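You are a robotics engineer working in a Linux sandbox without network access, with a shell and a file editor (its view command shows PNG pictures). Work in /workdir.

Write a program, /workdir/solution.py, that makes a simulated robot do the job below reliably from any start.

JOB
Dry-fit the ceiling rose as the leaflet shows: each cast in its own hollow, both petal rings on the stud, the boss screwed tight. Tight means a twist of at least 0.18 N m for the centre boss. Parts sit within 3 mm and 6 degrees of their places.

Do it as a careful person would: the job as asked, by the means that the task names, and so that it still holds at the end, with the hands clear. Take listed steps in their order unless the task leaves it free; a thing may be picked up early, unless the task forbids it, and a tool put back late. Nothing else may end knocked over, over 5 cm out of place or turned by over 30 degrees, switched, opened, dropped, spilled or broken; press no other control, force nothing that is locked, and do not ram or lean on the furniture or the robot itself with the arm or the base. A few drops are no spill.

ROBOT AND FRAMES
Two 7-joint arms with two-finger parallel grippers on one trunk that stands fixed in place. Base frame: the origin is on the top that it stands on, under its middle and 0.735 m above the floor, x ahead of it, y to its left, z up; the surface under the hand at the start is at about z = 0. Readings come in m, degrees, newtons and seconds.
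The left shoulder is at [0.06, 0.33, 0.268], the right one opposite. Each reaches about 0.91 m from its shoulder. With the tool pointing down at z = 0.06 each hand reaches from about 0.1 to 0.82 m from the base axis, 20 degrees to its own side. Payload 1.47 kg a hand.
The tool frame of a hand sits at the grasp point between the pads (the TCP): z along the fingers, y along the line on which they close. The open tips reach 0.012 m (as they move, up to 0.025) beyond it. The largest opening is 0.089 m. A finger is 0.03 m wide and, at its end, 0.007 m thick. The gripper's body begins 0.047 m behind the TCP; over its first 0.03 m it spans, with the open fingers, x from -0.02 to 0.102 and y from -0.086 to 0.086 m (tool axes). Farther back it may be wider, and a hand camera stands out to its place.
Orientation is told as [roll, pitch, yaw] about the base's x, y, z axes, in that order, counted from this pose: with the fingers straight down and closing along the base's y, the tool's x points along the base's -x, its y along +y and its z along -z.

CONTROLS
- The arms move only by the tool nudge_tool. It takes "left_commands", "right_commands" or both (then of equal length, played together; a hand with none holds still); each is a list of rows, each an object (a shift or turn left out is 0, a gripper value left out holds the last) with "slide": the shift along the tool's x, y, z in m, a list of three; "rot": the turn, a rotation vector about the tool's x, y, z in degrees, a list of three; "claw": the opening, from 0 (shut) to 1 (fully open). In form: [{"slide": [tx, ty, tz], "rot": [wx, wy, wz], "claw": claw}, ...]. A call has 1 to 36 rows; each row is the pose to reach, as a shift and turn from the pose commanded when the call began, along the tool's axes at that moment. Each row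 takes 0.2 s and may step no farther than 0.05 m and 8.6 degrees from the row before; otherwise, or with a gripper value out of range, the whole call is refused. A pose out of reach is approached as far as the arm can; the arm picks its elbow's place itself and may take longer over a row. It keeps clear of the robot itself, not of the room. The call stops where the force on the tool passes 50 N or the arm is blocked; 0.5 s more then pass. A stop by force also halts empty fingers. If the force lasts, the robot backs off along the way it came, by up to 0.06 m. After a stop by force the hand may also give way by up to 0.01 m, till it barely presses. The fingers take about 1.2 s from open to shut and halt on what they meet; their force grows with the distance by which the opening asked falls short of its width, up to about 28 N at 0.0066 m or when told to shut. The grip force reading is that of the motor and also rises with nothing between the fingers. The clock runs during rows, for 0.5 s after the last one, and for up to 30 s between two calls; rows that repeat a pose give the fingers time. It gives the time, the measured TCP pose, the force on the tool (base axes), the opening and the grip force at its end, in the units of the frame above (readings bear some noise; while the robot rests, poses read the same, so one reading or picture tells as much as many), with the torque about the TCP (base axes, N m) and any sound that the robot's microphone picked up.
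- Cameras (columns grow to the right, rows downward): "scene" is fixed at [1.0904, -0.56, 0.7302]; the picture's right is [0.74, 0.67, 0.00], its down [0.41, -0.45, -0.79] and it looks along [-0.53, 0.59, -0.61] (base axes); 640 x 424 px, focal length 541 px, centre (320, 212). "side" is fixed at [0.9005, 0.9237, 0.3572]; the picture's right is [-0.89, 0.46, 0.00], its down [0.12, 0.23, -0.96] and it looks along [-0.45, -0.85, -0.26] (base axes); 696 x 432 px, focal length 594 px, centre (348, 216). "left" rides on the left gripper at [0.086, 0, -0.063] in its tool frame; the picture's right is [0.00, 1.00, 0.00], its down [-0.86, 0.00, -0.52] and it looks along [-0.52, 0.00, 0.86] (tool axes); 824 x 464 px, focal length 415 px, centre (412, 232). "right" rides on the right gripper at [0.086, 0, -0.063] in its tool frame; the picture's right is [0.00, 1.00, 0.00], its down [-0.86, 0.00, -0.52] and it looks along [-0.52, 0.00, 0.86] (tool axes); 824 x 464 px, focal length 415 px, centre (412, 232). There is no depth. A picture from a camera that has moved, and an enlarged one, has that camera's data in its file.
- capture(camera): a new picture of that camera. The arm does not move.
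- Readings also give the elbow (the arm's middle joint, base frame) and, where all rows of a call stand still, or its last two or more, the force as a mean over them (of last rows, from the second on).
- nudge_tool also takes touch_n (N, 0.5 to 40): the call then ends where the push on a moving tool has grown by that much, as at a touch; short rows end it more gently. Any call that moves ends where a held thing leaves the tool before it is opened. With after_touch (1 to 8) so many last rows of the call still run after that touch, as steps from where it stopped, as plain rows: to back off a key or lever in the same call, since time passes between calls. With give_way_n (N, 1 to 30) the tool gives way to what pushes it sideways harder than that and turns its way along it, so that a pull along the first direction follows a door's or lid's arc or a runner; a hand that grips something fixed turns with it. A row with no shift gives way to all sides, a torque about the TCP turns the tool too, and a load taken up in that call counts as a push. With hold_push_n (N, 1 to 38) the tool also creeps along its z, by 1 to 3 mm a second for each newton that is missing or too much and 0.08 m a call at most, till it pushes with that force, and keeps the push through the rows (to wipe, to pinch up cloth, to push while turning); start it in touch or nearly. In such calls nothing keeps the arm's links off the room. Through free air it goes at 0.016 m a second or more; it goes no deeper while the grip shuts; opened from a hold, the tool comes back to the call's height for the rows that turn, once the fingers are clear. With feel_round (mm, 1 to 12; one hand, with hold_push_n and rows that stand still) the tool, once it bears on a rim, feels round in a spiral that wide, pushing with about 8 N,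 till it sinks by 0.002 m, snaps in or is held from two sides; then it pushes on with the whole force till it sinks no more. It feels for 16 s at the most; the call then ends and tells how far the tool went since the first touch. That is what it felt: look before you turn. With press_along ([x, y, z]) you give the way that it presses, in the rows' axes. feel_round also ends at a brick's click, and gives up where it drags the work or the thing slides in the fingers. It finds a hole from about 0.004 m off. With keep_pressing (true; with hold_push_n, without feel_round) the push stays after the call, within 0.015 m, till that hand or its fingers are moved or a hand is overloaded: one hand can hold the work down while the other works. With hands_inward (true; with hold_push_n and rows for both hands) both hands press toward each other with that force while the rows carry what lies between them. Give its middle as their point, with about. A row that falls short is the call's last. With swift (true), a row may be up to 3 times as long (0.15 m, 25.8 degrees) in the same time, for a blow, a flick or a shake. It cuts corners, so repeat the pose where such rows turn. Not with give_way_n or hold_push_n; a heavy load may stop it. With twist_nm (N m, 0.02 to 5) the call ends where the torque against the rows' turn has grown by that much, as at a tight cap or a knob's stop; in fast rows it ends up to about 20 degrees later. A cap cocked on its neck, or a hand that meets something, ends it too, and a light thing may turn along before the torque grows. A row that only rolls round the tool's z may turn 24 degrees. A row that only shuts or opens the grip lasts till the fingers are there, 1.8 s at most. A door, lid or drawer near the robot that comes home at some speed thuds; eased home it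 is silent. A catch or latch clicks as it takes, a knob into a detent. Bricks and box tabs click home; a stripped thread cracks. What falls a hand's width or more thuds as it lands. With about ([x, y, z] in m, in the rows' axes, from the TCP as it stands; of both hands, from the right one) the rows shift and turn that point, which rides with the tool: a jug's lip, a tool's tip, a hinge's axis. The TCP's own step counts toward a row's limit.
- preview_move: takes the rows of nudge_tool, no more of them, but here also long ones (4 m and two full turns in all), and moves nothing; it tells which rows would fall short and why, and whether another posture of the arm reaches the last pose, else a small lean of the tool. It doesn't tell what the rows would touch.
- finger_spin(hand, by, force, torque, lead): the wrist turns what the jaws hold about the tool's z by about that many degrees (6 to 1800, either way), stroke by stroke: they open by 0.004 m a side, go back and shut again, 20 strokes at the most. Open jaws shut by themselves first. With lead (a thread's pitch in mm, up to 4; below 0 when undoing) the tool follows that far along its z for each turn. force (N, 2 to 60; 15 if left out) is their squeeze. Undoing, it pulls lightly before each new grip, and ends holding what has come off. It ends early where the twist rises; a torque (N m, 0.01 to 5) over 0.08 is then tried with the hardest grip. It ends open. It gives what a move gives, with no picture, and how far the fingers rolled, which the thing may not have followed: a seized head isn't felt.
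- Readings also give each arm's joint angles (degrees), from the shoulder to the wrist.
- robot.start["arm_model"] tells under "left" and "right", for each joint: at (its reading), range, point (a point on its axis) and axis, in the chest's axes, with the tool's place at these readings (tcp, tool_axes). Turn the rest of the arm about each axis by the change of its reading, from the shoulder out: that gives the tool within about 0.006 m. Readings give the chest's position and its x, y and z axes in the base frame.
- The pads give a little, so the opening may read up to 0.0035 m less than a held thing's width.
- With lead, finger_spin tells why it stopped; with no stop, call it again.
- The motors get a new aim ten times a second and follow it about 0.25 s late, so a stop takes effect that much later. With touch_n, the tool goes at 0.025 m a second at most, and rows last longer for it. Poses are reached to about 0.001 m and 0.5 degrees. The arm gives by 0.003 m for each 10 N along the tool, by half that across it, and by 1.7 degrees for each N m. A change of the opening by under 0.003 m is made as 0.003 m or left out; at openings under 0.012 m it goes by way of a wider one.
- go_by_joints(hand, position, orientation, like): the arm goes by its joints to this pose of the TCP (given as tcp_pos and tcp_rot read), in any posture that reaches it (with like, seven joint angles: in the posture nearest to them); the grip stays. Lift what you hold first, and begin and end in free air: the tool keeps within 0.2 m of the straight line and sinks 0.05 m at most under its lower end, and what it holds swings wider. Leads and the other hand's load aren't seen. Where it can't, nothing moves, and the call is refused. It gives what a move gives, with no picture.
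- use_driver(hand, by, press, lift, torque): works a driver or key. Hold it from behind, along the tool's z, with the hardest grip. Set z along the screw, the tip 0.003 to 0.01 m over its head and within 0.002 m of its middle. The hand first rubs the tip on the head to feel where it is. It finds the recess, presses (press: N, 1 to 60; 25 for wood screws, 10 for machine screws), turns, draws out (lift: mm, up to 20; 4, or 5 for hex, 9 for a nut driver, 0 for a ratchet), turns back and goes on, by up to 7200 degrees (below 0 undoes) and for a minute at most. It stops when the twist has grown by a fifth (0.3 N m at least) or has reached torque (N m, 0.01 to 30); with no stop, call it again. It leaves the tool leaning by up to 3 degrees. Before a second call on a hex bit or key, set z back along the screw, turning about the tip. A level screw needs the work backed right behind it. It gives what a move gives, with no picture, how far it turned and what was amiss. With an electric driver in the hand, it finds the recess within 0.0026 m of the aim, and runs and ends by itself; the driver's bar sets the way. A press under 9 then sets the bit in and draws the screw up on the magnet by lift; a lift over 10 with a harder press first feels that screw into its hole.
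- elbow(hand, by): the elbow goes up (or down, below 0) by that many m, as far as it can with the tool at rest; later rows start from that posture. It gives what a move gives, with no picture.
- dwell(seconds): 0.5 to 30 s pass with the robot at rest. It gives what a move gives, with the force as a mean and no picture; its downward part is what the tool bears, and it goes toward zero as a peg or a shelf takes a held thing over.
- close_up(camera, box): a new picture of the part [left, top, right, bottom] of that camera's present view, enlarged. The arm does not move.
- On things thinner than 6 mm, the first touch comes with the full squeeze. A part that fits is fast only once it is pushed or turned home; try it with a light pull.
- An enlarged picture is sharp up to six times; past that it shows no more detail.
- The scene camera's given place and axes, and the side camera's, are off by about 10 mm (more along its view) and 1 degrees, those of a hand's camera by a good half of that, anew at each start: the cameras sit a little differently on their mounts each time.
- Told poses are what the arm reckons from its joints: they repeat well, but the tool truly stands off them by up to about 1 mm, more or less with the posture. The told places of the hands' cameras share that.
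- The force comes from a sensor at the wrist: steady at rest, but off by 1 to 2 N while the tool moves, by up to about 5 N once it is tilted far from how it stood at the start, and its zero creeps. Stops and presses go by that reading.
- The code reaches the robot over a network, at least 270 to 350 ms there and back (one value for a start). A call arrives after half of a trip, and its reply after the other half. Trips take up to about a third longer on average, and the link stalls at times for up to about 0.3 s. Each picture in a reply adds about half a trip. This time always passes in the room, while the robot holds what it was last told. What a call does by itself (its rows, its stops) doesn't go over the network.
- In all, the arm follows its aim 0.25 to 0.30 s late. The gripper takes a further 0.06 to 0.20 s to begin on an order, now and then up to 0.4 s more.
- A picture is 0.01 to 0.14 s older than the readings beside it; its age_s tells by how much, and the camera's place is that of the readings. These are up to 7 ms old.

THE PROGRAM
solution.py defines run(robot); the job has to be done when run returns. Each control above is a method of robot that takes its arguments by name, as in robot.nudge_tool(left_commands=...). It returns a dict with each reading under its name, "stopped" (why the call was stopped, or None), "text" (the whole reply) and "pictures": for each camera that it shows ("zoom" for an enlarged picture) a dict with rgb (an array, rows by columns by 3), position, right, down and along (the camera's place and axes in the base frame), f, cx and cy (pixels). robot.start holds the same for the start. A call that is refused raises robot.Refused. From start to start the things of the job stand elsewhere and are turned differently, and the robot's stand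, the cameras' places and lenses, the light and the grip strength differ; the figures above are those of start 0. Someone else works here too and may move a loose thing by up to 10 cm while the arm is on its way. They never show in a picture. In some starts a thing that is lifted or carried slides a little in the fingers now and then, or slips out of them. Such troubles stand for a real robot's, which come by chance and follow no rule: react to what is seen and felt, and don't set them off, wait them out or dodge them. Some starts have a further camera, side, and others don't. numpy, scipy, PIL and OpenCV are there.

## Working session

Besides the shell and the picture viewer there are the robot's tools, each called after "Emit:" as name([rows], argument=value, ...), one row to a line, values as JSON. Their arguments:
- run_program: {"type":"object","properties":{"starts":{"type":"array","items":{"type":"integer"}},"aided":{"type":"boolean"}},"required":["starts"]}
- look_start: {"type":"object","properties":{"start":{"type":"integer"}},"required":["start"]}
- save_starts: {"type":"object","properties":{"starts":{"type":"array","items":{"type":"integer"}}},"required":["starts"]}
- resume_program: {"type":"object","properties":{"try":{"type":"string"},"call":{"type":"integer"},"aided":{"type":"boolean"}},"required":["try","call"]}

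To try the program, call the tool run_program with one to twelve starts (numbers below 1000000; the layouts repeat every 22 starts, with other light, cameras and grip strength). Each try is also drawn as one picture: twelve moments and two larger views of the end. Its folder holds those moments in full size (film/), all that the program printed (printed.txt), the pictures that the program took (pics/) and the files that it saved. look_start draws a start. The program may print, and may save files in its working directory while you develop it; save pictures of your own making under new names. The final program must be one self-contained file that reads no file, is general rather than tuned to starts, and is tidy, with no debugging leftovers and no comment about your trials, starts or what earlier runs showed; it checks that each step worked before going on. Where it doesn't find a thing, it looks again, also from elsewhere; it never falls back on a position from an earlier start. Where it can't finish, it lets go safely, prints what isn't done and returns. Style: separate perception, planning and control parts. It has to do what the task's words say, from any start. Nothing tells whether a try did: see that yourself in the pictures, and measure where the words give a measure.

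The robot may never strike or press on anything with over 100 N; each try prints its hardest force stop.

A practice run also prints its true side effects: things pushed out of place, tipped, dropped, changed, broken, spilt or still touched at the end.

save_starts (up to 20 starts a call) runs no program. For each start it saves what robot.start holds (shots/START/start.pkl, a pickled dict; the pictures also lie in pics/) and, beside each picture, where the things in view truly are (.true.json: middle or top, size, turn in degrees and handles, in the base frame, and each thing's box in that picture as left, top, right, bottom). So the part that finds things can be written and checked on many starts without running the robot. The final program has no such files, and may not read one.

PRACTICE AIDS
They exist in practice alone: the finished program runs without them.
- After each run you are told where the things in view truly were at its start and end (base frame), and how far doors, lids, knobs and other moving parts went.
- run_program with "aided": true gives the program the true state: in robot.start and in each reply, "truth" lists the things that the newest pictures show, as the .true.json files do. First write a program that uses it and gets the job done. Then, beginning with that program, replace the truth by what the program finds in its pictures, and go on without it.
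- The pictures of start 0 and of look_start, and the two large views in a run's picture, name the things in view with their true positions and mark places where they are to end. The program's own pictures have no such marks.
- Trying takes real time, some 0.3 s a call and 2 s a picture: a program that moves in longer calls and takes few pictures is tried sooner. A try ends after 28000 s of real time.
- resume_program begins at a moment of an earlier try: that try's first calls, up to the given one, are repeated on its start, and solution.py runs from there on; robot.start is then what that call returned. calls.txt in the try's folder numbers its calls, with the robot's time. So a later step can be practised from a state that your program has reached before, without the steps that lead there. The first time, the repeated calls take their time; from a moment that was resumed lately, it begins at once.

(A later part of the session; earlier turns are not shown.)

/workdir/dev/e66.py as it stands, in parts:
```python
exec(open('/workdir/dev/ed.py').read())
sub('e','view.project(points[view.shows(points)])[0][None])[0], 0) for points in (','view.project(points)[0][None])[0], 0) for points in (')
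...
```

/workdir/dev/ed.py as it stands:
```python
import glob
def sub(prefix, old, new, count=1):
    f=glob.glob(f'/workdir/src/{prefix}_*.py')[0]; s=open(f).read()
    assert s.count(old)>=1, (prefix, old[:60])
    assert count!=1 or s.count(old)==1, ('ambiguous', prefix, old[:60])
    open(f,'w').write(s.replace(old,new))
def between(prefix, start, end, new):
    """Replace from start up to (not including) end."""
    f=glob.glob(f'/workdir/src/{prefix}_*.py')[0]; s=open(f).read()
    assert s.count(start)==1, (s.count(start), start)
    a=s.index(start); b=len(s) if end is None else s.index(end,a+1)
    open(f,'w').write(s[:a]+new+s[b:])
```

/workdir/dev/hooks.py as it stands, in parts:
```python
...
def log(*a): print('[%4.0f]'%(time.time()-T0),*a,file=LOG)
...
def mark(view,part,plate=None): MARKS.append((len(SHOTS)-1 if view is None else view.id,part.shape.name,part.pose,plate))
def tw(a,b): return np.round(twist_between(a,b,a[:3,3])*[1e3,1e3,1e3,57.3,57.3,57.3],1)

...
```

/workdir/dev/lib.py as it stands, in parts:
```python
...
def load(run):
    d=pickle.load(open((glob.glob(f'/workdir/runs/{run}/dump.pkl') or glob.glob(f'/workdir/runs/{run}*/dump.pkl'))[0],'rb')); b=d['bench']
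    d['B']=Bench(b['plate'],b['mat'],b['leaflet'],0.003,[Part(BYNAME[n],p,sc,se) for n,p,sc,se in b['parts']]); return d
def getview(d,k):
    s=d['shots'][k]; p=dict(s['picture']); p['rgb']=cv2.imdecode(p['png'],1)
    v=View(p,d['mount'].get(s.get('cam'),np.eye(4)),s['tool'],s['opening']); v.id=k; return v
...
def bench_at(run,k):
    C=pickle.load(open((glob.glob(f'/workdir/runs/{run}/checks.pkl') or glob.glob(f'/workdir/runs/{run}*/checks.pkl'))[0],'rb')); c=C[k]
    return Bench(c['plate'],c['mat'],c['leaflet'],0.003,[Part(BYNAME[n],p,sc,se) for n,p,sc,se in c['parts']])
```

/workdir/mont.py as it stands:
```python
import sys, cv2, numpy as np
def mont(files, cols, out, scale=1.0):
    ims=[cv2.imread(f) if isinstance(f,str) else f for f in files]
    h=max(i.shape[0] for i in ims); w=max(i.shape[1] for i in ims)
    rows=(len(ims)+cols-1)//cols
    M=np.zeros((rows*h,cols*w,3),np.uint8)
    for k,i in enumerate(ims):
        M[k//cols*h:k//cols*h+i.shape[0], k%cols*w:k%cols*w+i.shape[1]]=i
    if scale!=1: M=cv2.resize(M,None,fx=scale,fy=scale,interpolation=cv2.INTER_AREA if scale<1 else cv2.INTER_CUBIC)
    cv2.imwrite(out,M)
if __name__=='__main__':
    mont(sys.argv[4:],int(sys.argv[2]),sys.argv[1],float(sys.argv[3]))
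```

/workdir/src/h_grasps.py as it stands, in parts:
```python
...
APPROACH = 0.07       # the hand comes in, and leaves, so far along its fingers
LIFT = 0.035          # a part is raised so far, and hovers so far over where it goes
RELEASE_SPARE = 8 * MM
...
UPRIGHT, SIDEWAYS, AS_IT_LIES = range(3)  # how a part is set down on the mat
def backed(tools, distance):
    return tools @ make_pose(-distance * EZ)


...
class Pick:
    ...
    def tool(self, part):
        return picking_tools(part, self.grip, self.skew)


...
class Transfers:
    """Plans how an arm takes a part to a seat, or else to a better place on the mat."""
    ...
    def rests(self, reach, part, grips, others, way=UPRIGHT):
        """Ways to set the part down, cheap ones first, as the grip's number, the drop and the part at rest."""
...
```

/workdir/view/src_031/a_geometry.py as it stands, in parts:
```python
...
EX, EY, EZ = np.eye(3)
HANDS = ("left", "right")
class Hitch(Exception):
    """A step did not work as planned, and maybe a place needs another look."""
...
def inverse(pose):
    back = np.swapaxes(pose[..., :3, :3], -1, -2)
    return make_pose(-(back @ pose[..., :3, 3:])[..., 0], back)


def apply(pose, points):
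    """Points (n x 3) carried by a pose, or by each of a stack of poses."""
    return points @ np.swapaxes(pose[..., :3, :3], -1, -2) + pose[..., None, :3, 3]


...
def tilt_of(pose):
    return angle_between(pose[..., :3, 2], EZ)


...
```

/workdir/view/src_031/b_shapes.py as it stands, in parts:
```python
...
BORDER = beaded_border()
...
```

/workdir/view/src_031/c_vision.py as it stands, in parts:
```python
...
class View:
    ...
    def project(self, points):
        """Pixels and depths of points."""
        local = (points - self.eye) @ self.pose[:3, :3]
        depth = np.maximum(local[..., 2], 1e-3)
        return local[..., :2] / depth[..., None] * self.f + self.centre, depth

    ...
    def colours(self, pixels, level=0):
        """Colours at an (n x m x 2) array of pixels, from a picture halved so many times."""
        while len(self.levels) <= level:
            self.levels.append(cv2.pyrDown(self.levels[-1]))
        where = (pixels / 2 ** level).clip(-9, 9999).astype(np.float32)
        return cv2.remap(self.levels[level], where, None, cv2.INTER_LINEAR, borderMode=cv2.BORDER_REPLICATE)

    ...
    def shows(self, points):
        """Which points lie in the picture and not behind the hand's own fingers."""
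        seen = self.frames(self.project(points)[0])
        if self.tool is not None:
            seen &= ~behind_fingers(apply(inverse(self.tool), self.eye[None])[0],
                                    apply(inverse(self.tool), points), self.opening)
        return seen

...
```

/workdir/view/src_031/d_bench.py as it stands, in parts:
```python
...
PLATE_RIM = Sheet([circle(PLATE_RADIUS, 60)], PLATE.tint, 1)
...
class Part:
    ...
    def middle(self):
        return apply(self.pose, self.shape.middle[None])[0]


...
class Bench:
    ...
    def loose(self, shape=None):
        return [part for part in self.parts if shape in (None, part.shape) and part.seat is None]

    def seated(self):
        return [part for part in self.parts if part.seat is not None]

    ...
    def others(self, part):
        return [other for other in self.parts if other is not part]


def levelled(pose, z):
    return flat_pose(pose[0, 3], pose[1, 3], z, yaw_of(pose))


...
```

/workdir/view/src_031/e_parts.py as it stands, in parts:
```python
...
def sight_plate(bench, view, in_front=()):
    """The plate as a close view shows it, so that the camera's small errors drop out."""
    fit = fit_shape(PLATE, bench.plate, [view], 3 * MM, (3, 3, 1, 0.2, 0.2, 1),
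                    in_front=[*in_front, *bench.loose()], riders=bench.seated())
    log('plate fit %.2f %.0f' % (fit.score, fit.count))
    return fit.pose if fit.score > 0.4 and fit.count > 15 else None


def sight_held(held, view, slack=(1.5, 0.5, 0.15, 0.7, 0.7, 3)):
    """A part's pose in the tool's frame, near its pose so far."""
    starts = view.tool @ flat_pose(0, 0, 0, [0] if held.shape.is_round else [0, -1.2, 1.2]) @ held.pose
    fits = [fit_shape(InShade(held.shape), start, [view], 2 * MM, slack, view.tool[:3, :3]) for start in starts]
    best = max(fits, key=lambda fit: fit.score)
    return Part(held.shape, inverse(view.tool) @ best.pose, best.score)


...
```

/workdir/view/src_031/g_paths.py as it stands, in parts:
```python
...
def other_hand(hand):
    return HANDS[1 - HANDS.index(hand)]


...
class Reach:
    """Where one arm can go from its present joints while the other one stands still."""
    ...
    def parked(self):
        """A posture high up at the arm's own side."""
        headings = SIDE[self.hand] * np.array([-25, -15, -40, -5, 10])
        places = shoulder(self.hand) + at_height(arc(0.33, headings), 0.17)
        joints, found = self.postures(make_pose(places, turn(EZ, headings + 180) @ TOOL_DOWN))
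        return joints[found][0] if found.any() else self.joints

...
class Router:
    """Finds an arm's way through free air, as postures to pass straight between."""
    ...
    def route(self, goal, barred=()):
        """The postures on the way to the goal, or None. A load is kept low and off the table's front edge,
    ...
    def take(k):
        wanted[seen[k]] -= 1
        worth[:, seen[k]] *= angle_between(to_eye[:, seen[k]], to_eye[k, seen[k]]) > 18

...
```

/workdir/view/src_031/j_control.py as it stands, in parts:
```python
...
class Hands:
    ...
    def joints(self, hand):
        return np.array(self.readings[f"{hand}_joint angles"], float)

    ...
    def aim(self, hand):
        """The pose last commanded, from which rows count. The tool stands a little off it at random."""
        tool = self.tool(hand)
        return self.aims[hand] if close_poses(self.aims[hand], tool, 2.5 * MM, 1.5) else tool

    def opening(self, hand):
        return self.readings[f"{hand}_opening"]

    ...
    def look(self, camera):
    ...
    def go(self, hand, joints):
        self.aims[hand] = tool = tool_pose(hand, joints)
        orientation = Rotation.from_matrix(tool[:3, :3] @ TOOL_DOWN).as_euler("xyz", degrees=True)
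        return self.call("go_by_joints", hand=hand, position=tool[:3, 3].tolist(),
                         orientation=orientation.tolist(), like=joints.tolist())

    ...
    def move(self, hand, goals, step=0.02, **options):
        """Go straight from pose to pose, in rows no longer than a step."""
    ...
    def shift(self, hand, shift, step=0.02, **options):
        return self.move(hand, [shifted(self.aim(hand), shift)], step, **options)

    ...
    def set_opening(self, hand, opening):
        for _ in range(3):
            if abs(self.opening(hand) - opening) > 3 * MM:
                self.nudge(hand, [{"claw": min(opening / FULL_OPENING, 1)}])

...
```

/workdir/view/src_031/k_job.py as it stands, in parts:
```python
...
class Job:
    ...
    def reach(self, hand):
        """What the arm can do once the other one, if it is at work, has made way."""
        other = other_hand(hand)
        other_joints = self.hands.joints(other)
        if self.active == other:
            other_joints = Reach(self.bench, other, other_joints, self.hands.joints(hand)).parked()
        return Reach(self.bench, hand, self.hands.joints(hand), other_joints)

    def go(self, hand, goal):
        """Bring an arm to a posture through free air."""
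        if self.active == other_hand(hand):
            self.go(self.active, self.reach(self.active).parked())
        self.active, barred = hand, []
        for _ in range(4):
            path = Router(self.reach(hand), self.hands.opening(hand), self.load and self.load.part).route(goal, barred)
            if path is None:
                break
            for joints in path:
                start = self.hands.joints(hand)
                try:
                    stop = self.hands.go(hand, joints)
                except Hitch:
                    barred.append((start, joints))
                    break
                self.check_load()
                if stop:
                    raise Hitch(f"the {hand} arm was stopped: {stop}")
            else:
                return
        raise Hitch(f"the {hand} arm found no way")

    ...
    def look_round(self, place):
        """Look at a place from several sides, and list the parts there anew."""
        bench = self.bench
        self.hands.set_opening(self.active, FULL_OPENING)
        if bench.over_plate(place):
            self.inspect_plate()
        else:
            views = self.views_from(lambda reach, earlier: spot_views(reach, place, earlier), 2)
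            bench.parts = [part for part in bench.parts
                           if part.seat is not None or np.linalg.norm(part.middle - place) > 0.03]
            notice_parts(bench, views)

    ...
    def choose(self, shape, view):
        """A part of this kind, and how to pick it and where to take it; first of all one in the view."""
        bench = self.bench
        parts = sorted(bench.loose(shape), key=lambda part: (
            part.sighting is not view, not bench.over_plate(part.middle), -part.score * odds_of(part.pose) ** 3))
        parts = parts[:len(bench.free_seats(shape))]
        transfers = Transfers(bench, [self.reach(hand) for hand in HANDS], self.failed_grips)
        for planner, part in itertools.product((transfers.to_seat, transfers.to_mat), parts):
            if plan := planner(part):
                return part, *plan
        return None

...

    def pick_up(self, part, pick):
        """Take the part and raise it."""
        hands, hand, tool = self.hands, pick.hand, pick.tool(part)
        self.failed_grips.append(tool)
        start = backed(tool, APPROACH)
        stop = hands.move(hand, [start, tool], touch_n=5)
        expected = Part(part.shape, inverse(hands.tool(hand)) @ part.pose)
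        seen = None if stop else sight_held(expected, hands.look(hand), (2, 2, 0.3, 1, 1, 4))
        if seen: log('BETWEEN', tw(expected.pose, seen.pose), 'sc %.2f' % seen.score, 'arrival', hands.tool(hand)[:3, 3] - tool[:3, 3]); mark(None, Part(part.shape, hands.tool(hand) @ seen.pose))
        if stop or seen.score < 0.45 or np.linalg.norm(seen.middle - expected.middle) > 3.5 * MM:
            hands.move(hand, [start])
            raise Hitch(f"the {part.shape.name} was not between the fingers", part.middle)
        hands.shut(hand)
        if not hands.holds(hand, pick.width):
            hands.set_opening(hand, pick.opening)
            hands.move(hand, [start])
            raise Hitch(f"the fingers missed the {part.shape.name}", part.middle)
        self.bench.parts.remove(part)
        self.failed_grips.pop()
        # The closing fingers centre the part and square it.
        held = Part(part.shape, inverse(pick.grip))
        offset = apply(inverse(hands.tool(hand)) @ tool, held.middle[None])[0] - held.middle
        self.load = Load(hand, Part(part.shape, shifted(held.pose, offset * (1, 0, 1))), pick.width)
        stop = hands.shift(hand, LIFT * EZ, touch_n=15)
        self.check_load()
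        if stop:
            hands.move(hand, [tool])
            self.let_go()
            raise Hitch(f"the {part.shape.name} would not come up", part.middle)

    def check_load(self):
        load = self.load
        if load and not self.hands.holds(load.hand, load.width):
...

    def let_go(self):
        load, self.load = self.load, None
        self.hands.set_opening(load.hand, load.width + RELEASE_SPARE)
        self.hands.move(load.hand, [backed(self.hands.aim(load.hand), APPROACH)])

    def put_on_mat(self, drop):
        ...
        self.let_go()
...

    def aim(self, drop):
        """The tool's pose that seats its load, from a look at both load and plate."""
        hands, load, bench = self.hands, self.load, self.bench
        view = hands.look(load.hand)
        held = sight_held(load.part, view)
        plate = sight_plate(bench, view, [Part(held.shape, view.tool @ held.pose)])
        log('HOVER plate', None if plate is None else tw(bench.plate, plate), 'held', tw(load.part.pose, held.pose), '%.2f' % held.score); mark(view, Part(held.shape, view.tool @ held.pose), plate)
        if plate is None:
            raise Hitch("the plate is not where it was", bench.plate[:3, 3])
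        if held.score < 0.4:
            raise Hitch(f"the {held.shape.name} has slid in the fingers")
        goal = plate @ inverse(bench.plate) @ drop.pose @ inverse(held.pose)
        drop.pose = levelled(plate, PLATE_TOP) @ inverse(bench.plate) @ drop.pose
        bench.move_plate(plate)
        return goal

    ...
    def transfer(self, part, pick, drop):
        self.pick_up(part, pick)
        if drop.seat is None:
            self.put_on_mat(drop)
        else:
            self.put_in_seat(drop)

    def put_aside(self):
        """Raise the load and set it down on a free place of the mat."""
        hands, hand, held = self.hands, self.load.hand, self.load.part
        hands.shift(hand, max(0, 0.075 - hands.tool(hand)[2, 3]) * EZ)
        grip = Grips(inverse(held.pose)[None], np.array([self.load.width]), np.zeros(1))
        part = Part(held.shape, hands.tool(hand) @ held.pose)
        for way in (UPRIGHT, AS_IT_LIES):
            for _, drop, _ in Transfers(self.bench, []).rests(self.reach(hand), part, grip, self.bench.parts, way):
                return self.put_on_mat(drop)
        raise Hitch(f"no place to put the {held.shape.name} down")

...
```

```bash
cd /workdir && python - <<'E'
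exec(open('/workdir/dev/ed.py').read())
sub('k',"""            path = Router(self.reach(hand), self.hands.opening(hand), self.load and self.load.part).route(goal, barred)
""","""            path = Router(self.reach(hand), self.hands.opening(hand), held).route(goal, barred)
""")
sub('k',"""        self.active, barred = hand, []
""","""        self.active, barred = hand, []
        held = self.load.part if self.load and self.load.hand == hand else None
""")
sub('k',"itertools.product((transfers.to_seat, transfers.to_mat), parts)","itertools.product((transfers.to_seat, transfers.to_mat, transfers.to_other_hand), parts)")
sub('k','''    def pick_up(self, part, pick):
        """Take the part and raise it."""
''','''    def grasp(self, part, pick):
        """Come in along the fingers and close them on the part."""
''')
sub('k','''        stop = hands.shift(hand, LIFT * EZ, touch_n=15)
        self.check_load()
        if stop:
            hands.move(hand, [tool])
''','''
    def pick_up(self, part, pick):
        self.grasp(part, pick)
        stop = self.hands.shift(pick.hand, LIFT * EZ, touch_n=15)
        self.check_load()
        if stop:
            self.hands.move(pick.hand, [pick.tool(part)])
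''')
sub('k','''    def let_go(self):
        load, self.load = self.load, None
        self.hands.set_opening(load.hand, load.width + RELEASE_SPARE)
        self.hands.move(load.hand, [backed(self.hands.aim(load.hand), APPROACH)])
''','''    def withdraw(self, load):
        self.hands.set_opening(load.hand, load.width + RELEASE_SPARE)
        self.hands.move(load.hand, [backed(self.hands.aim(load.hand), APPROACH)])

    def let_go(self):
        load, self.load = self.load, None
        self.withdraw(load)

    def hand_over(self, drop):
        """Turn the load right side up: hold it out, take it with the other hand and set it down."""
        hands, given = self.hands, self.load
        self.go(given.hand, drop.joints)
        held = sight_held(given.part, hands.look(given.hand))
        log('OFFER held', tw(given.part.pose, held.pose), '%.2f' % held.score)
        if held.score < 0.4:
            raise Hitch(f"the {held.shape.name} has slid in the fingers")
        offered = Part(held.shape, hands.tool(given.hand) @ held.pose)
        self.active = drop.take.hand
        self.bench.parts.append(offered)
        try:
            hands.set_opening(drop.take.hand, drop.take.opening)
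            self.go(drop.take.hand, drop.take.joints)
            self.grasp(offered, drop.take)
        finally:
            self.bench.parts = self.bench.others(offered)
        self.withdraw(given)
        self.active = given.hand
        self.put_aside()
''')
sub('k','''        if drop.seat is None:
            self.put_on_mat(drop)''','''        if drop.take:
            self.hand_over(drop)
        elif drop.seat is None:
            self.put_on_mat(drop)''')
E
cat build.py; python build.py 031_start34 1015
```

```text
"""python build.py          -> tidy self-contained solution.py
   python build.py dev      -> self-contained snapshot with logging hooks
   python build.py RUN K    -> the same, resuming from checkpoint K of RUN"""
import glob, re, sys, ast
src=''.join(open(f).read() for f in sorted(glob.glob('/workdir/src/[a-z]_*.py')))
if len(sys.argv)==1:
    out=[]
    for l in src.split('\n'):
        if re.match(r'\s*(if [\w.]+: )?(log|mark|checkpoint)\(',l) or 'INJECT(' in l: continue
        out.append(l)
    src=re.sub(r'\n{4,}','\n\n\n','\n'.join(out))
    assert not re.search(r'(?<![\w.])(log|mark|tw|checkpoint)\(',src)
else:
    src+='\n\n'+open('/workdir/dev/hooks.py').read()
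    if len(sys.argv)>2:
        extra=sys.argv[3] if len(sys.argv)>3 else 'pass'
        src+=f'''
def _run(robot):
    job=Job(robot); restore(job,{sys.argv[1]!r},{sys.argv[2]}); {extra}
    job.assemble(); job.finish(); print(job.left_to_do())
'''
ast.parse(src); open('/workdir/solution.py','w').write(src); print(len(src.split('\n')),'lines')
2610 lines
```

```bash
cd /workdir && python - <<'E'
exec(open('/workdir/dev/ed.py').read())
sub('k','''        other = other_hand(hand)
        other_joints = self.hands.joints(other)
        if self.active == other:
            other_joints = Reach(self.bench, other, other_joints, self.hands.joints(hand)).parked()
        return Reach(self.bench, hand, self.hands.joints(hand), other_joints)
''','''        bench, other = self.bench, other_hand(hand)
        other_joints = self.hands.joints(other)
        if self.active == other:
            other_joints = Reach(bench, other, other_joints, self.hands.joints(hand)).parked()
        if self.load and self.load.hand == other:
            bench = replace(bench, parts=[*bench.parts, self.carried()])
        return Reach(bench, hand, self.hands.joints(hand), other_joints)

    def carried(self):
        """The load where it is now."""
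        return Part(self.load.part.shape, self.hands.tool(self.load.hand) @ self.load.part.pose)
''')
between('k','''        held = sight_held(given.part, hands.look(given.hand))''','''        self.withdraw(given)''','''        self.sight_load()
        self.active = drop.take.hand
        hands.set_opening(drop.take.hand, drop.take.opening)
        self.go(drop.take.hand, drop.take.joints)
        self.grasp(self.carried(), drop.take)
''')
sub('k','''    def hand_over(self, drop):''','''    def sight_load(self):
        """Learn how the load lies in the fingers; return the view."""
        view = self.hands.look(self.load.hand)
        held = sight_held(self.load.part, view)
        log('HOVER held', tw(self.load.part.pose, held.pose), '%.2f' % held.score); mark(view, Part(held.shape, view.tool @ held.pose))
        if held.score < 0.4:
            raise Hitch(f"the {held.shape.name} has slid in the fingers")
        self.load.part = held
        return view

    def hand_over(self, drop):''')
between('k','''        hands, load, bench = self.hands, self.load, self.bench
        view = hands.look(load.hand)''','''        drop.pose = levelled(plate''','''        bench = self.bench
        plate = sight_plate(bench, self.sight_load(), [self.carried()])
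        log('HOVER plate', None if plate is None else tw(bench.plate, plate))
        if plate is None:
            raise Hitch("the plate is not where it was", bench.plate[:3, 3])
        goal = plate @ inverse(bench.plate) @ drop.pose @ inverse(self.load.part.pose)
''')
sub('k',"self.bench.parts.remove(part)\n        self.failed_grips.pop()","self.bench.parts = self.bench.others(part)\n        self.failed_grips.pop()")
sub('k','''        part = Part(held.shape, hands.tool(hand) @ held.pose)
        for way in (UPRIGHT, AS_IT_LIES):
            for _, drop, _ in Transfers(self.bench, []).rests(self.reach(hand), part, grip, self.bench.parts, way):''','''        for way in (UPRIGHT, AS_IT_LIES):
            for _, drop, _ in Transfers(self.bench, []).rests(self.reach(hand), self.carried(), grip, self.bench.parts, way):''')
E
python - <<'E'
exec(open('/workdir/dev/lib.py').read())
for k in (681,692,727,741):
    B=bench_at('031_start34',k); print(k,[(p.middle.round(3).tolist(),round(tilt_of(p.pose)),round(p.score,2)) for p in B.loose(BORDER)])
E
python build.py 031_start34 727
```

```text
681 [([0.338, -0.178, 0.02], 170, np.float64(0.51)), ([0.502, -0.329, 0.019], 179, np.float64(0.72))]
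692 [([0.502, -0.329, 0.019], 179, np.float64(0.72))]
727 [([0.502, -0.329, 0.02], 176, np.float64(0.55)), ([0.338, -0.178, 0.019], 179, np.float64(0.61))]
741 [([0.502, -0.331, 0.019], 179, np.float64(0.74)), ([0.338, -0.176, 0.019], 176, np.float64(0.73))]
2613 lines
```

```bash
cd /workdir && python build.py 031_start34 681
```

```text
2613 lines
```

Emit:
resume_program(try="031_start34", call=681, aided=true)

```text
start 34: the program ran to its end; ended at 1996 s after 177 calls; force stops 0; side effects: none; picture: runs/032_start34/film.png
truly, at the start (base frame, m): broad leaf cast middle [0.6, 0.165, 0.019], turned -177.0 degrees; slim leaf cast middle [0.6, 0.302, 0.019], turned 177.0 degrees; flower cast middle [0.602, -0.474, 0.019], turned 158.0 degrees; beaded border cast middle [0.615, -0.334, 0.019], turned -178.0 degrees; broad leaf cast middle [0.6, 0.24, 0.019], turned 176.0 degrees; slim leaf cast middle [0.577, 0.383, 0.019], turned -108.0 degrees; flower cast middle [0.437, -0.443, 0.019], turned -173.0 degrees; beaded border cast middle [0.547, -0.335, 0.019], turned 179.0 degrees; broad leaf cast middle [0.49, 0.165, 0.019], turned 178.0 degrees; slim leaf cast middle [0.5, 0.302, 0.019], turned -176.0 degrees; flower cast middle [0.343, -0.272, 0.019], turned 24.0 degrees; beaded border cast middle [0.479, -0.335, 0.019], turned -179.0 degrees; broad leaf cast middle [0.49, 0.24, 0.019], turned -175.0 degrees; slim leaf cast middle [0.297, 0.295, 0.01], turned -62.0 degrees; flower cast middle [0.322, -0.491, 0.019], turned 147.0 degrees; beaded border cast middle [0.327, -0.394, 0.019], turned -107.0 degrees
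truly, at the end (base frame, m): broad leaf cast middle [0.489, 0.014, 0.031], turned 89.0 degrees; slim leaf cast middle [0.438, -0.009, 0.031], turned 134.0 degrees; flower cast middle [0.396, -0.153, 0.031], turned 105.0 degrees; beaded border cast middle [0.487, -0.187, 0.031], turned -91.0 degrees; broad leaf cast middle [0.412, -0.062, 0.031], turned 179.0 degrees; slim leaf cast middle [0.539, -0.114, 0.031], turned -45.0 degrees; flower cast middle [0.582, 0.03, 0.031], turned -134.0 degrees; beaded border cast middle [0.49, 0.064, 0.031], turned 89.0 degrees; broad leaf cast middle [0.488, -0.137, 0.031], turned -89.0 degrees; slim leaf cast middle [0.541, -0.011, 0.031], turned 44.0 degrees; flower cast middle [0.397, 0.032, 0.031], turned 12.0 degrees; beaded border cast middle [0.364, -0.061, 0.031], turned 180.0 degrees; broad leaf cast middle [0.565, -0.063, 0.031], turned -1.0 degrees; slim leaf cast middle [0.437, -0.113, 0.031], turned -136.0 degrees; flower cast middle [0.581, -0.155, 0.031], turned -45.0 degrees; beaded border cast middle [0.613, -0.063, 0.031], turned -1.0 degrees
[]
```

```bash
cd /workdir && grep -v "plate fit\|REVIEW" runs/032_start34/log.txt | cut -c1-230 | head -75
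```

```text
[ 611] CHECK 681
[ 659] PLAN beaded border [ 0.502  -0.3291  0.0192] tilt 179 sc 0.72 right tilts 0 90 seat None open 0.036
[ 670]    #682 nudge r 31.6s [16, 11, 1, 122, 0, 47, 1] [0.5244, -0.1912, 0.1222] op 0.0353 0.0 F [1.2, -0.4, -0.6] {'right_commands': (1, 0, np.float64(0.40198619839713906))} 
[ 671]    #683 go_by r 2.8s [0, 6, 0, 130, 0, 43, -84] [0.5113, -0.3303, 0.1106] op 0.0353 0.1 F [1.1, -0.4, -0.4] dq [ 0.  0. -0.] err [ 0.4 -0.3  0.1] 
[ 672]    #684 view 0 right
[ 672] SEEN [0.0003 0.0001 0.0011] tilt 178.0 sc 0.76
[ 719] PLAN beaded border [ 0.5023 -0.329   0.0203] tilt 178 sc 0.76 right tilts 0 91 seat None open 0.036
[ 731]    #685 nudge r 34.3s [0, 15, 0, 133, 0, 32, -84] [0.5113, -0.3301, 0.0415] op 0.0353 0.1 F [0.7, -0.3, -0.6] {'right_commands': (5, [0.0001, 0.0002, 0.0689], None), 'touch_n': 5} 
[ 732]    #686 view 1 right
[ 732]       TRUE in tool beaded border cast [ 0.1 -9.4 22.5] yaw -92.2 tilt 180
[ 732] BETWEEN [-0.3 -0.3  0.5  1.  -2.2  0.2] sc 0.79 arrival [ 0.0003 -0.0001 -0.0001]
[ 734]    #687 nudge r 2.4s [0, 15, 0, 133, 0, 32, -84] [0.5112, -0.3301, 0.0416] op 0.0181 27.6 F [0.7, -0.4, -0.2] {'right_commands': (2, 0, 0)} 
[ 736]    #688 nudge r 2.3s [0, 10, 0, 132, 0, 38, -84] [0.5112, -0.3301, 0.0768] op 0.0181 28.0 F [0.6, -0.2, -1.6] {'right_commands': (2, [0.0, 0.0, -0.035], None), 'touch_n': 15} 
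[ 738]    #689 go_by r 1.9s [1, -5, 4, 149, 33, 53, -74] [0.366, -0.2208, 0.0907] op 0.0181 28.6 F [-0.4, 0.0, -2.2] dq [-4.  0.  4.] err [-0.2 -0.1  0.3] 
[ 740]    #690 go_by r 3.2s [20, 22, -1, 145, 139, 81, -55] [0.4858, -0.0168, 0.1323] op 0.0181 28.0 F [1.0, -5.8, -0.7] dq [ 1. -0. -1.] err [-0.2 -0.4  0.5] 
[ 741]    #691 view 2 right
[ 741]       TRUE in tool beaded border cast [-0.2 -8.2 22.6] yaw 178.4 tilt 89
[ 741] HOVER held [ 0.4  0.8  0.1  0.5 -1.6 -2.5] 0.81
[ 743]    #692 nudge l 2.6s [-24, -24, -1, 106, 0, 99, 0] [0.3589, 0.4697, 0.4375] op 0.0353 0.1 F [-0.1, -0.3, 0.2] {'left_commands': (1, 0, np.float64(0.39346110484780156))} 
[ 745]    #693 go_by l 3.0s [2, 70, 2, 59, 72, 110, -38] [0.5906, 0.0534, 0.113] op 0.0353 0.1 F [0.7, 2.7, 0.3] dq [-1.  0.  2.] err [ 0.1 -0.4 -0.7] 
[ 748]    #694 nudge l 3.8s [7, 62, 4, 74, 74, 102, -45] [0.5553, -0.0061, 0.1172] op 0.0353 0.1 F [0.1, 2.9, 0.9] {'left_commands': (5, [0.0001, 0.0025, 0.069], None), 'touch_n': 5} 
[ 749]    #695 view 3 left
[ 749] BETWEEN [ 1.1  0.1 -0.   0.3 -0.5  0.2] sc 0.87 arrival [-0.0009 -0.0001 -0.0002]
[ 751]    #696 nudge l 2.4s [7, 61, 4, 74, 73, 102, -45] [0.5556, -0.006, 0.1177] op 0.0189 28.1 F [-0.2, 2.6, 3.4] {'left_commands': (2, 0, 0)} 
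[ 752]    #697 nudge r 1.5s [20, 22, -1, 145, 139, 82, -55] [0.4864, -0.0166, 0.132] op 0.0279 0.0 F [0.9, -5.9, -0.4] {'right_commands': (1, 0, np.float64(0.3153564879348721))} 
[ 753]    #698 nudge r 1.8s [15, 18, -6, 154, 130, 88, -56] [0.4505, -0.0774, 0.1307] op 0.0279 0.0 F [0.5, -6.0, -0.9] {'right_commands': (4, [0.0, 0.0, -0.07], None)} 
[ 754]    #699 nudge l 1.0s [7, 61, 4, 74, 73, 102, -45] [0.5562, -0.006, 0.1177] op 0.0189 28.1 F [0.1, 2.1, 0.7] {'left_commands': (1, [0.0, 0.0, 0.0], None)} 
[ 759]    #700 go_by r 4.5s [-23, -24, -1, 106, 0, 99, 1] [0.359, -0.4699, 0.4386] op 0.0279 0.0 F [0.6, -0.7, -0.7] dq [ 2.  0. -1.] err [-0.1 -0.4  0.6] 
[ 760]    #701 go_by l 2.0s [14, 42, 2, 82, 36, 83, -35] [0.5423, 0.0471, 0.1114] op 0.0185 28.0 F [0.1, 1.4, 0.1] dq [ 0. -0. -0.] err [-0.3  0.  -0.3] 
[ 762]    #702 go_by l 1.8s [22, 37, 0, 90, 0, 52, -32] [0.6273, 0.0964, 0.0759] op 0.0185 27.4 F [-0.7, 0.0, -0.2] dq [-0.  0.  0.] err [ 0.6  0.6 -0.1] 
[ 763]    #703 nudge l 1.8s [22, 39, 0, 91, 0, 50, -32] [0.6268, 0.0962, 0.0526] op 0.0185 27.7 F [0.2, -0.1, 0.2] {'left_commands': (2, [0.0, -0.0, 0.023], None), 'touch_n': 4} 
[ 766]    #704 nudge l 3.3s [22, 40, 0, 91, 0, 48, -32] [0.6272, 0.0958, 0.0409] op 0.0185 27.7 F [-0.4, -0.5, 0.1] {'left_commands': (12, [0.0, 0.0, 0.012], None), 'touch_n': 4} 
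[ 767]    #705 nudge l 1.4s [22, 40, 0, 91, 0, 48, -32] [0.6272, 0.0958, 0.041] op 0.0275 0.0 F [-0.4, -0.2, 0.0] {'left_commands': (1, 0, np.float64(0.3032694475760992))} 
[ 768]    #706 nudge l 1.7s [22, 34, 1, 89, -1, 57, -32] [0.6267, 0.0962, 0.1108] op 0.0275 0.0 F [-0.1, -0.1, -0.2] {'left_commands': (4, [0.0, 0.0, -0.07], None)} 
[ 769]    #707 nudge l 1.8s [22, 34, 1, 89, -1, 57, -32] [0.627, 0.0962, 0.111] op 0.0884 0.1 F [-0.3, -0.3, 0.1] {'left_commands': (1, 0, 1.0)} 
[ 769]    #708 go_by l 1.4s [24, 28, -2, 87, 1, 65, -17] [0.6162, 0.0954, 0.1782] op 0.0884 0.0 F [-0.4, -0.3, -0.1] dq [ 1.  0. -2.] err [-0.2 -0.6 -0.4] 
[ 770]    #709 view 4 left
[ 771]    #710 go_by l 3.2s [25, 18, 1, 102, 0, 60, -94] [0.5552, 0.0855, 0.1786] op 0.0884 0.0 F [-0.5, -0.5, 0.0] dq [-1. -0.  1.] err [-0.3  0.3 -0. ] 
[ 772]    #711 view 5 left
[ 773] CHECK 711
[ 773] PLAN beaded border [0.5805 0.1252 0.019 ] tilt 0 sc 0.89 left tilts 0 0 seat 1 open 0.035
[ 774]    #712 nudge l 3.5s [25, 18, 1, 102, 0, 60, -94] [0.5553, 0.0855, 0.1785] op 0.0349 0.0 F [-0.6, -0.4, -0.1] {'left_commands': (1, 0, np.float64(0.39346110484780156))} 
[ 775]    #713 go_by l 2.5s [21, 31, 0, 94, 0, 55, -24] [0.615, 0.1101, 0.1114] op 0.0349 0.1 F [-0.2, -0.2, -0.3] dq [-0.  0.  0.] err [0.4 0.  0. ] 
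[ 776]    #714 view 6 left
[ 776] SEEN [0.0002 0.0001 0.    ] tilt 0.0 sc 0.92
[ 776] PLAN beaded border [0.5807 0.1253 0.019 ] tilt 0 sc 0.92 left tilts 0 0 seat 1 open 0.035
[ 778]    #715 nudge l 4.8s [21, 38, 0, 96, 0, 46, -24] [0.6147, 0.1104, 0.041] op 0.0349 0.1 F [-0.5, -0.3, 0.0] {'left_commands': (5, [0.0001, -0.0002, 0.07], None), 'touch_n': 5} 
[ 779]    #716 view 7 left
[ 779]       TRUE in tool beaded border cast [-35.4  12.7  22. ] yaw 106.0 tilt 0
[ 779] BETWEEN [-0.4  0.1 -0.  -0.  -0.3 -0.2] sc 0.89 arrival [-0.0001  0.0002 -0.0004]
[ 781]    #717 nudge l 2.3s [21, 37, 0, 96, 0, 46, -24] [0.6147, 0.1102, 0.0415] op 0.0191 27.9 F [-0.6, -0.5, 0.0] {'left_commands': (2, 0, 0)} 
[ 783]    #718 nudge l 2.3s [21, 34, 1, 96, 0, 50, -24] [0.6146, 0.1103, 0.076] op 0.0191 28.1 F [-0.6, -0.1, -0.7] {'left_commands': (2, [0.0, 0.0, -0.035], None), 'touch_n': 15} 
[ 785]    #719 go_by l 1.9s [30, 22, 0, 112, 0, 46, 12] [0.5258, 0.0669, 0.0885] op 0.0191 27.7 F [-0.3, -0.4, 0.0] dq [ 0.  0. -0.] err [-0.   0.3  0.1] 
[ 785]    #720 view 8 left
[ 785]       TRUE in tool beaded border cast [-35.3  13.7  22.5] yaw 105.8 tilt 0
[ 785] HOVER held [-0.7  1.1  0.  -0.1 -0.3 -0.8] 0.88
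[ 786] HOVER plate [ 1.3 -0.9  0.2  0.1 -0.1  0.3]
[ 787]    #721 nudge l 2.1s [30, 25, 0, 113, 0, 42, 12] [0.5274, 0.0662, 0.0627] op 0.0191 27.5 F [-0.9, -0.4, 0.2] {'left_commands': (3, [0.0014, 0.0001, 0.0263], None)} 
[ 791]    #722 nudge l 3.4s [30, 26, 0, 113, 0, 41, 12] [0.5273, 0.0661, 0.0533] op 0.0191 28.0 F [-0.4, 0.0, 0.4] {'left_commands': (12, [-0.0001, 0.0, 0.011], None), 'touch_n': 4} stopped in row 12 (left hand): the force on the 
[ 791] DOWN short -0.8 lateral [0.1908 0.0323]
[ 792]    #723 nudge l 1.4s [30, 26, 0, 113, 0, 41, 12] [0.5273, 0.0661, 0.0532] op 0.0273 0.1 F [-0.3, 0.2, 0.0] {'left_commands': (1, 0, np.float64(0.3032694475760992))} 
[ 793]    #724 nudge l 1.7s [30, 19, 0, 110, 0, 50, 12] [0.5265, 0.0661, 0.1235] op 0.0273 0.0 F [-0.4, -0.2, -0.3] {'left_commands': (4, [-0.0, 0.0, -0.07], None)} 
[ 794]    #725 view 9 left
[ 794] HOME beaded border 1 False [ 0.5  0.   0.1 -0.1 -0.1 -0.2] sc 0.88 n 176 misfit 0.6
[ 794] CHECK 725
[ 819] PLAN beaded border [ 0.338  -0.1776  0.0204] tilt 170 sc 0.51 left tilts 10 90 seat None open 0.035
[ 828]    #726 nudge l 26.8s [30, 19, 0, 110, 0, 50, 12] [0.5265, 0.0661, 0.1236] op 0.0353 0.0 F [-0.3, -0.4, 0.0] {'left_commands': (1, 0, np.float64(0.39346110484780156))} 
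[ 829]    #727 go_by l 2.7s [55, 40, 2, 80, 11, 62, -29] [0.3835, -0.2174, 0.1089] op 0.0353 0.2 F [-0.6, 0.1, 0.1] dq [-1. -0.  2.] err [ 1.1  1.8 -0.4] 
[ 830]    #728 view 10 left
[ 831] SEEN [-0.0001  0.0001 -0.0012] tilt 179.8 sc 0.75
[ 860] PLAN beaded border [ 0.3379 -0.1775  0.0192] tilt 180 sc 0.75 left tilts 0 90 seat None open 0.035
[ 870]    #729 go_by l 31.7s [63, 38, -2, 82, 2, 59, -20] [0.3675, -0.2252, 0.1109] op 0.0353 0.0 F [-0.4, 0.0, 0.2] dq [ 2. -0. -2.] err [0.1 0.7 0.1] 
[ 871]    #730 view 11 left
[ 871] SEEN [ 0.0002 -0.0003  0.    ] tilt 179.5 sc 0.61
[ 899] PLAN beaded border [ 0.3381 -0.1778  0.0193] tilt 180 sc 0.61 left tilts 0 90 seat None open 0.035
```

View /workdir/runs/032_start34/film.png

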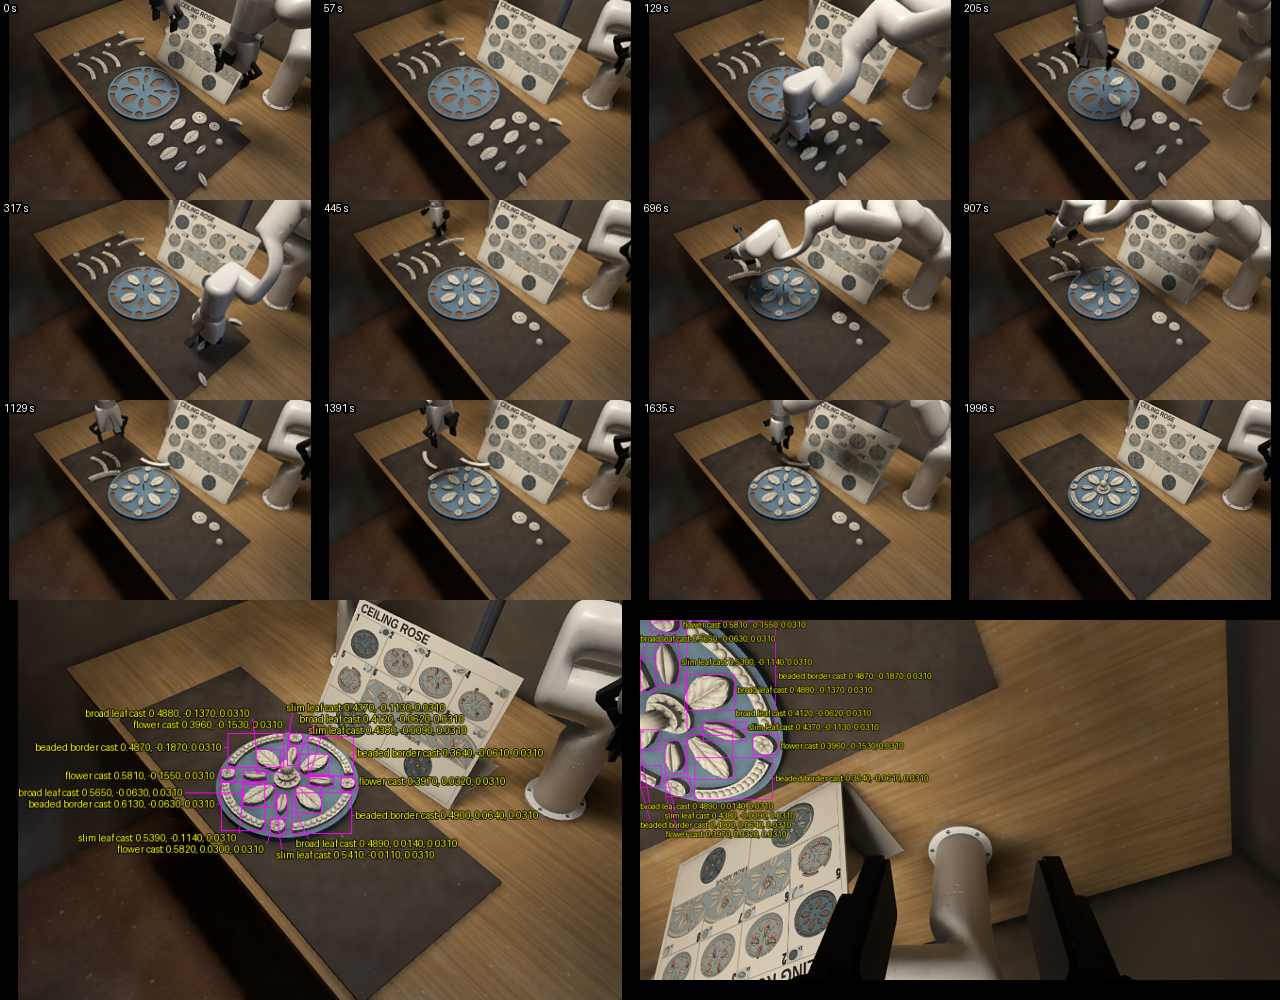

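```bash
cd /workdir && cat dev/t58.py; python - <<'E'
exec(open('/workdir/dev/lib.py').read())
for run in ['031_start22','031_start24','031_start27','031_start30','031_start33','031_start35','030_start26','030_start29']:
    d=load(run); B=d['B']; out=[]
    for k in range(len(d['shots'])-1,0,-1):
        if d['shots'][k].get('cam') not in HANDS: continue
        v=getview(d,k)
        if v.shows(apply(B.plate,PLATE_RIM.points)).mean()>.8 and B.seated():
            pl,pt=(np.median(v.colours(v.project(p)[0][None])[0],0) for p in (np.array([p.middle for p in B.seated()]),apply(B.plate,.97*PLATE_RIM.points)))
            p2=np.median(v.colours(v.project(np.vstack([apply(p.pose,p.shape.skin) for p in B.seated()]))[0][None])[0],0)
            w=lambda c:np.log((c[0]+12)/(c[2]+12)); out.append((round(w(pl)-w(pt),2),round(w(p2)-w(pl),2),round(p2.min()/pl.min(),2)))
            if len(out)==3: break
    print(run,np.array(out).tolist())
E
```

```text
exec(open('/workdir/dev/lib.py').read())
import re
_log=log
def log(*a):
    if 'STRAY' in a[0] and V: _log(*a)
V=len(sys.argv)>2
ims=[]
for f in sorted(glob.glob(f'/workdir/runs/{sys.argv[1]}/log.txt')):
    run=f.split('/')[-2]; d=load(run); L=open(f).read().split('\n')
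    for i,l in enumerate(L):
        if 'CHAOS' not in l or float(l.split()[-1])>.16: continue
        shape=[s for s in SEATS if s.name in l][0]
        k=[int(x.split()[-1]) for x in L[i:] if 'CHECK' in x][0]; B=bench_at(run,k)
        ids=[int(x.split()[-2]) for x in L[i:] if ' view ' in x][:3]
        views=tied_to_plate(B,[getview(d,j) for j in ids])
        had=[p for p in B.loose() if B.over_plate(p.middle,.01)]
        B.parts=[p for p in B.parts if p not in had]
        if not B.seated() or not views: continue
        T=[t for j in ids for t in d['shots'][j]['truth'] if t['name'].startswith(shape.name) and min(np.linalg.norm(p.middle-t['centre']) for p in B.parts)>.006 and B.over_plate(np.array(t['centre']),.03)]
        t0=time.time(); s=find_stray(B,shape,views)
        print(run,k,shape.name,'true',T and (T[0]['centre'],T[0]['tilt'],T[0]['yaw']),'had',[round(float(p.score),2) for p in had],'found',s and (s.middle.round(3).tolist(),round(tilt_of(s.pose)),round(yaw_of(s.pose)),round(float(s.score),2)),'%.0fs'%(time.time()-t0))
        if s: ims.append(label(crop(views[0],shape,s.pose,220,half=max(.045,shape.radius*1.2)),f'{run[-2:]} {k} {s.score:.2f}'))
ims+=[0*ims[0]]*(-len(ims)%6); cv2.imwrite('view/t58.png',np.vstack([np.hstack(ims[k:k+6]) for k in range(0,len(ims),6)]))
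031_start22 [[0.4300000071525574, -0.009999999776482582, 1.0099999904632568], [0.44999998807907104, -0.05000000074505806, 0.9300000071525574], [0.4399999976158142, -0.019999999552965164, 1.0499999523162842]]
031_start24 [[0.38999998569488525, -0.03999999910593033, 1.0199999809265137], [0.36000001430511475, 0.019999999552965164, 1.100000023841858], [0.4300000071525574, -0.05000000074505806, 1.1200000047683716]]
031_start27 [[0.38999998569488525, -0.019999999552965164, 1.159999966621399], [0.4000000059604645, -0.009999999776482582, 1.0700000524520874], [0.4300000071525574, -0.019999999552965164, 1.0399999618530273]]
031_start30 [[0.3400000035762787, 0.03999999910593033, 1.159999966621399], [0.3799999952316284, -0.029999999329447746, 0.9800000190734863], [0.44999998807907104, -0.07000000029802322, 1.1399999856948853]]
031_start33 [[0.38999998569488525, -0.029999999329447746, 1.0800000429153442], [0.4099999964237213, -0.009999999776482582, 0.9399999976158142], [0.4099999964237213, -0.03999999910593033, 1.0]]
031_start35 [[0.41999998688697815, -0.05000000074505806, 1.2300000190734863], [0.4099999964237213, -0.029999999329447746, 1.1100000143051147], [0.4399999976158142, -0.029999999329447746, 1.0]]
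030_start26 [[0.46000000834465027, -0.029999999329447746, 1.0399999618530273], [0.4399999976158142, -0.009999999776482582, 1.0299999713897705], [0.46000000834465027, -0.019999999552965164, 1.0700000524520874]]
030_start29 [[0.4399999976158142, -0.029999999329447746, 0.8700000047683716], [0.36000001430511475, -0.029999999329447746, 1.0199999809265137], [0.44999998807907104, -0.029999999329447746, 1.1799999475479126]]
```

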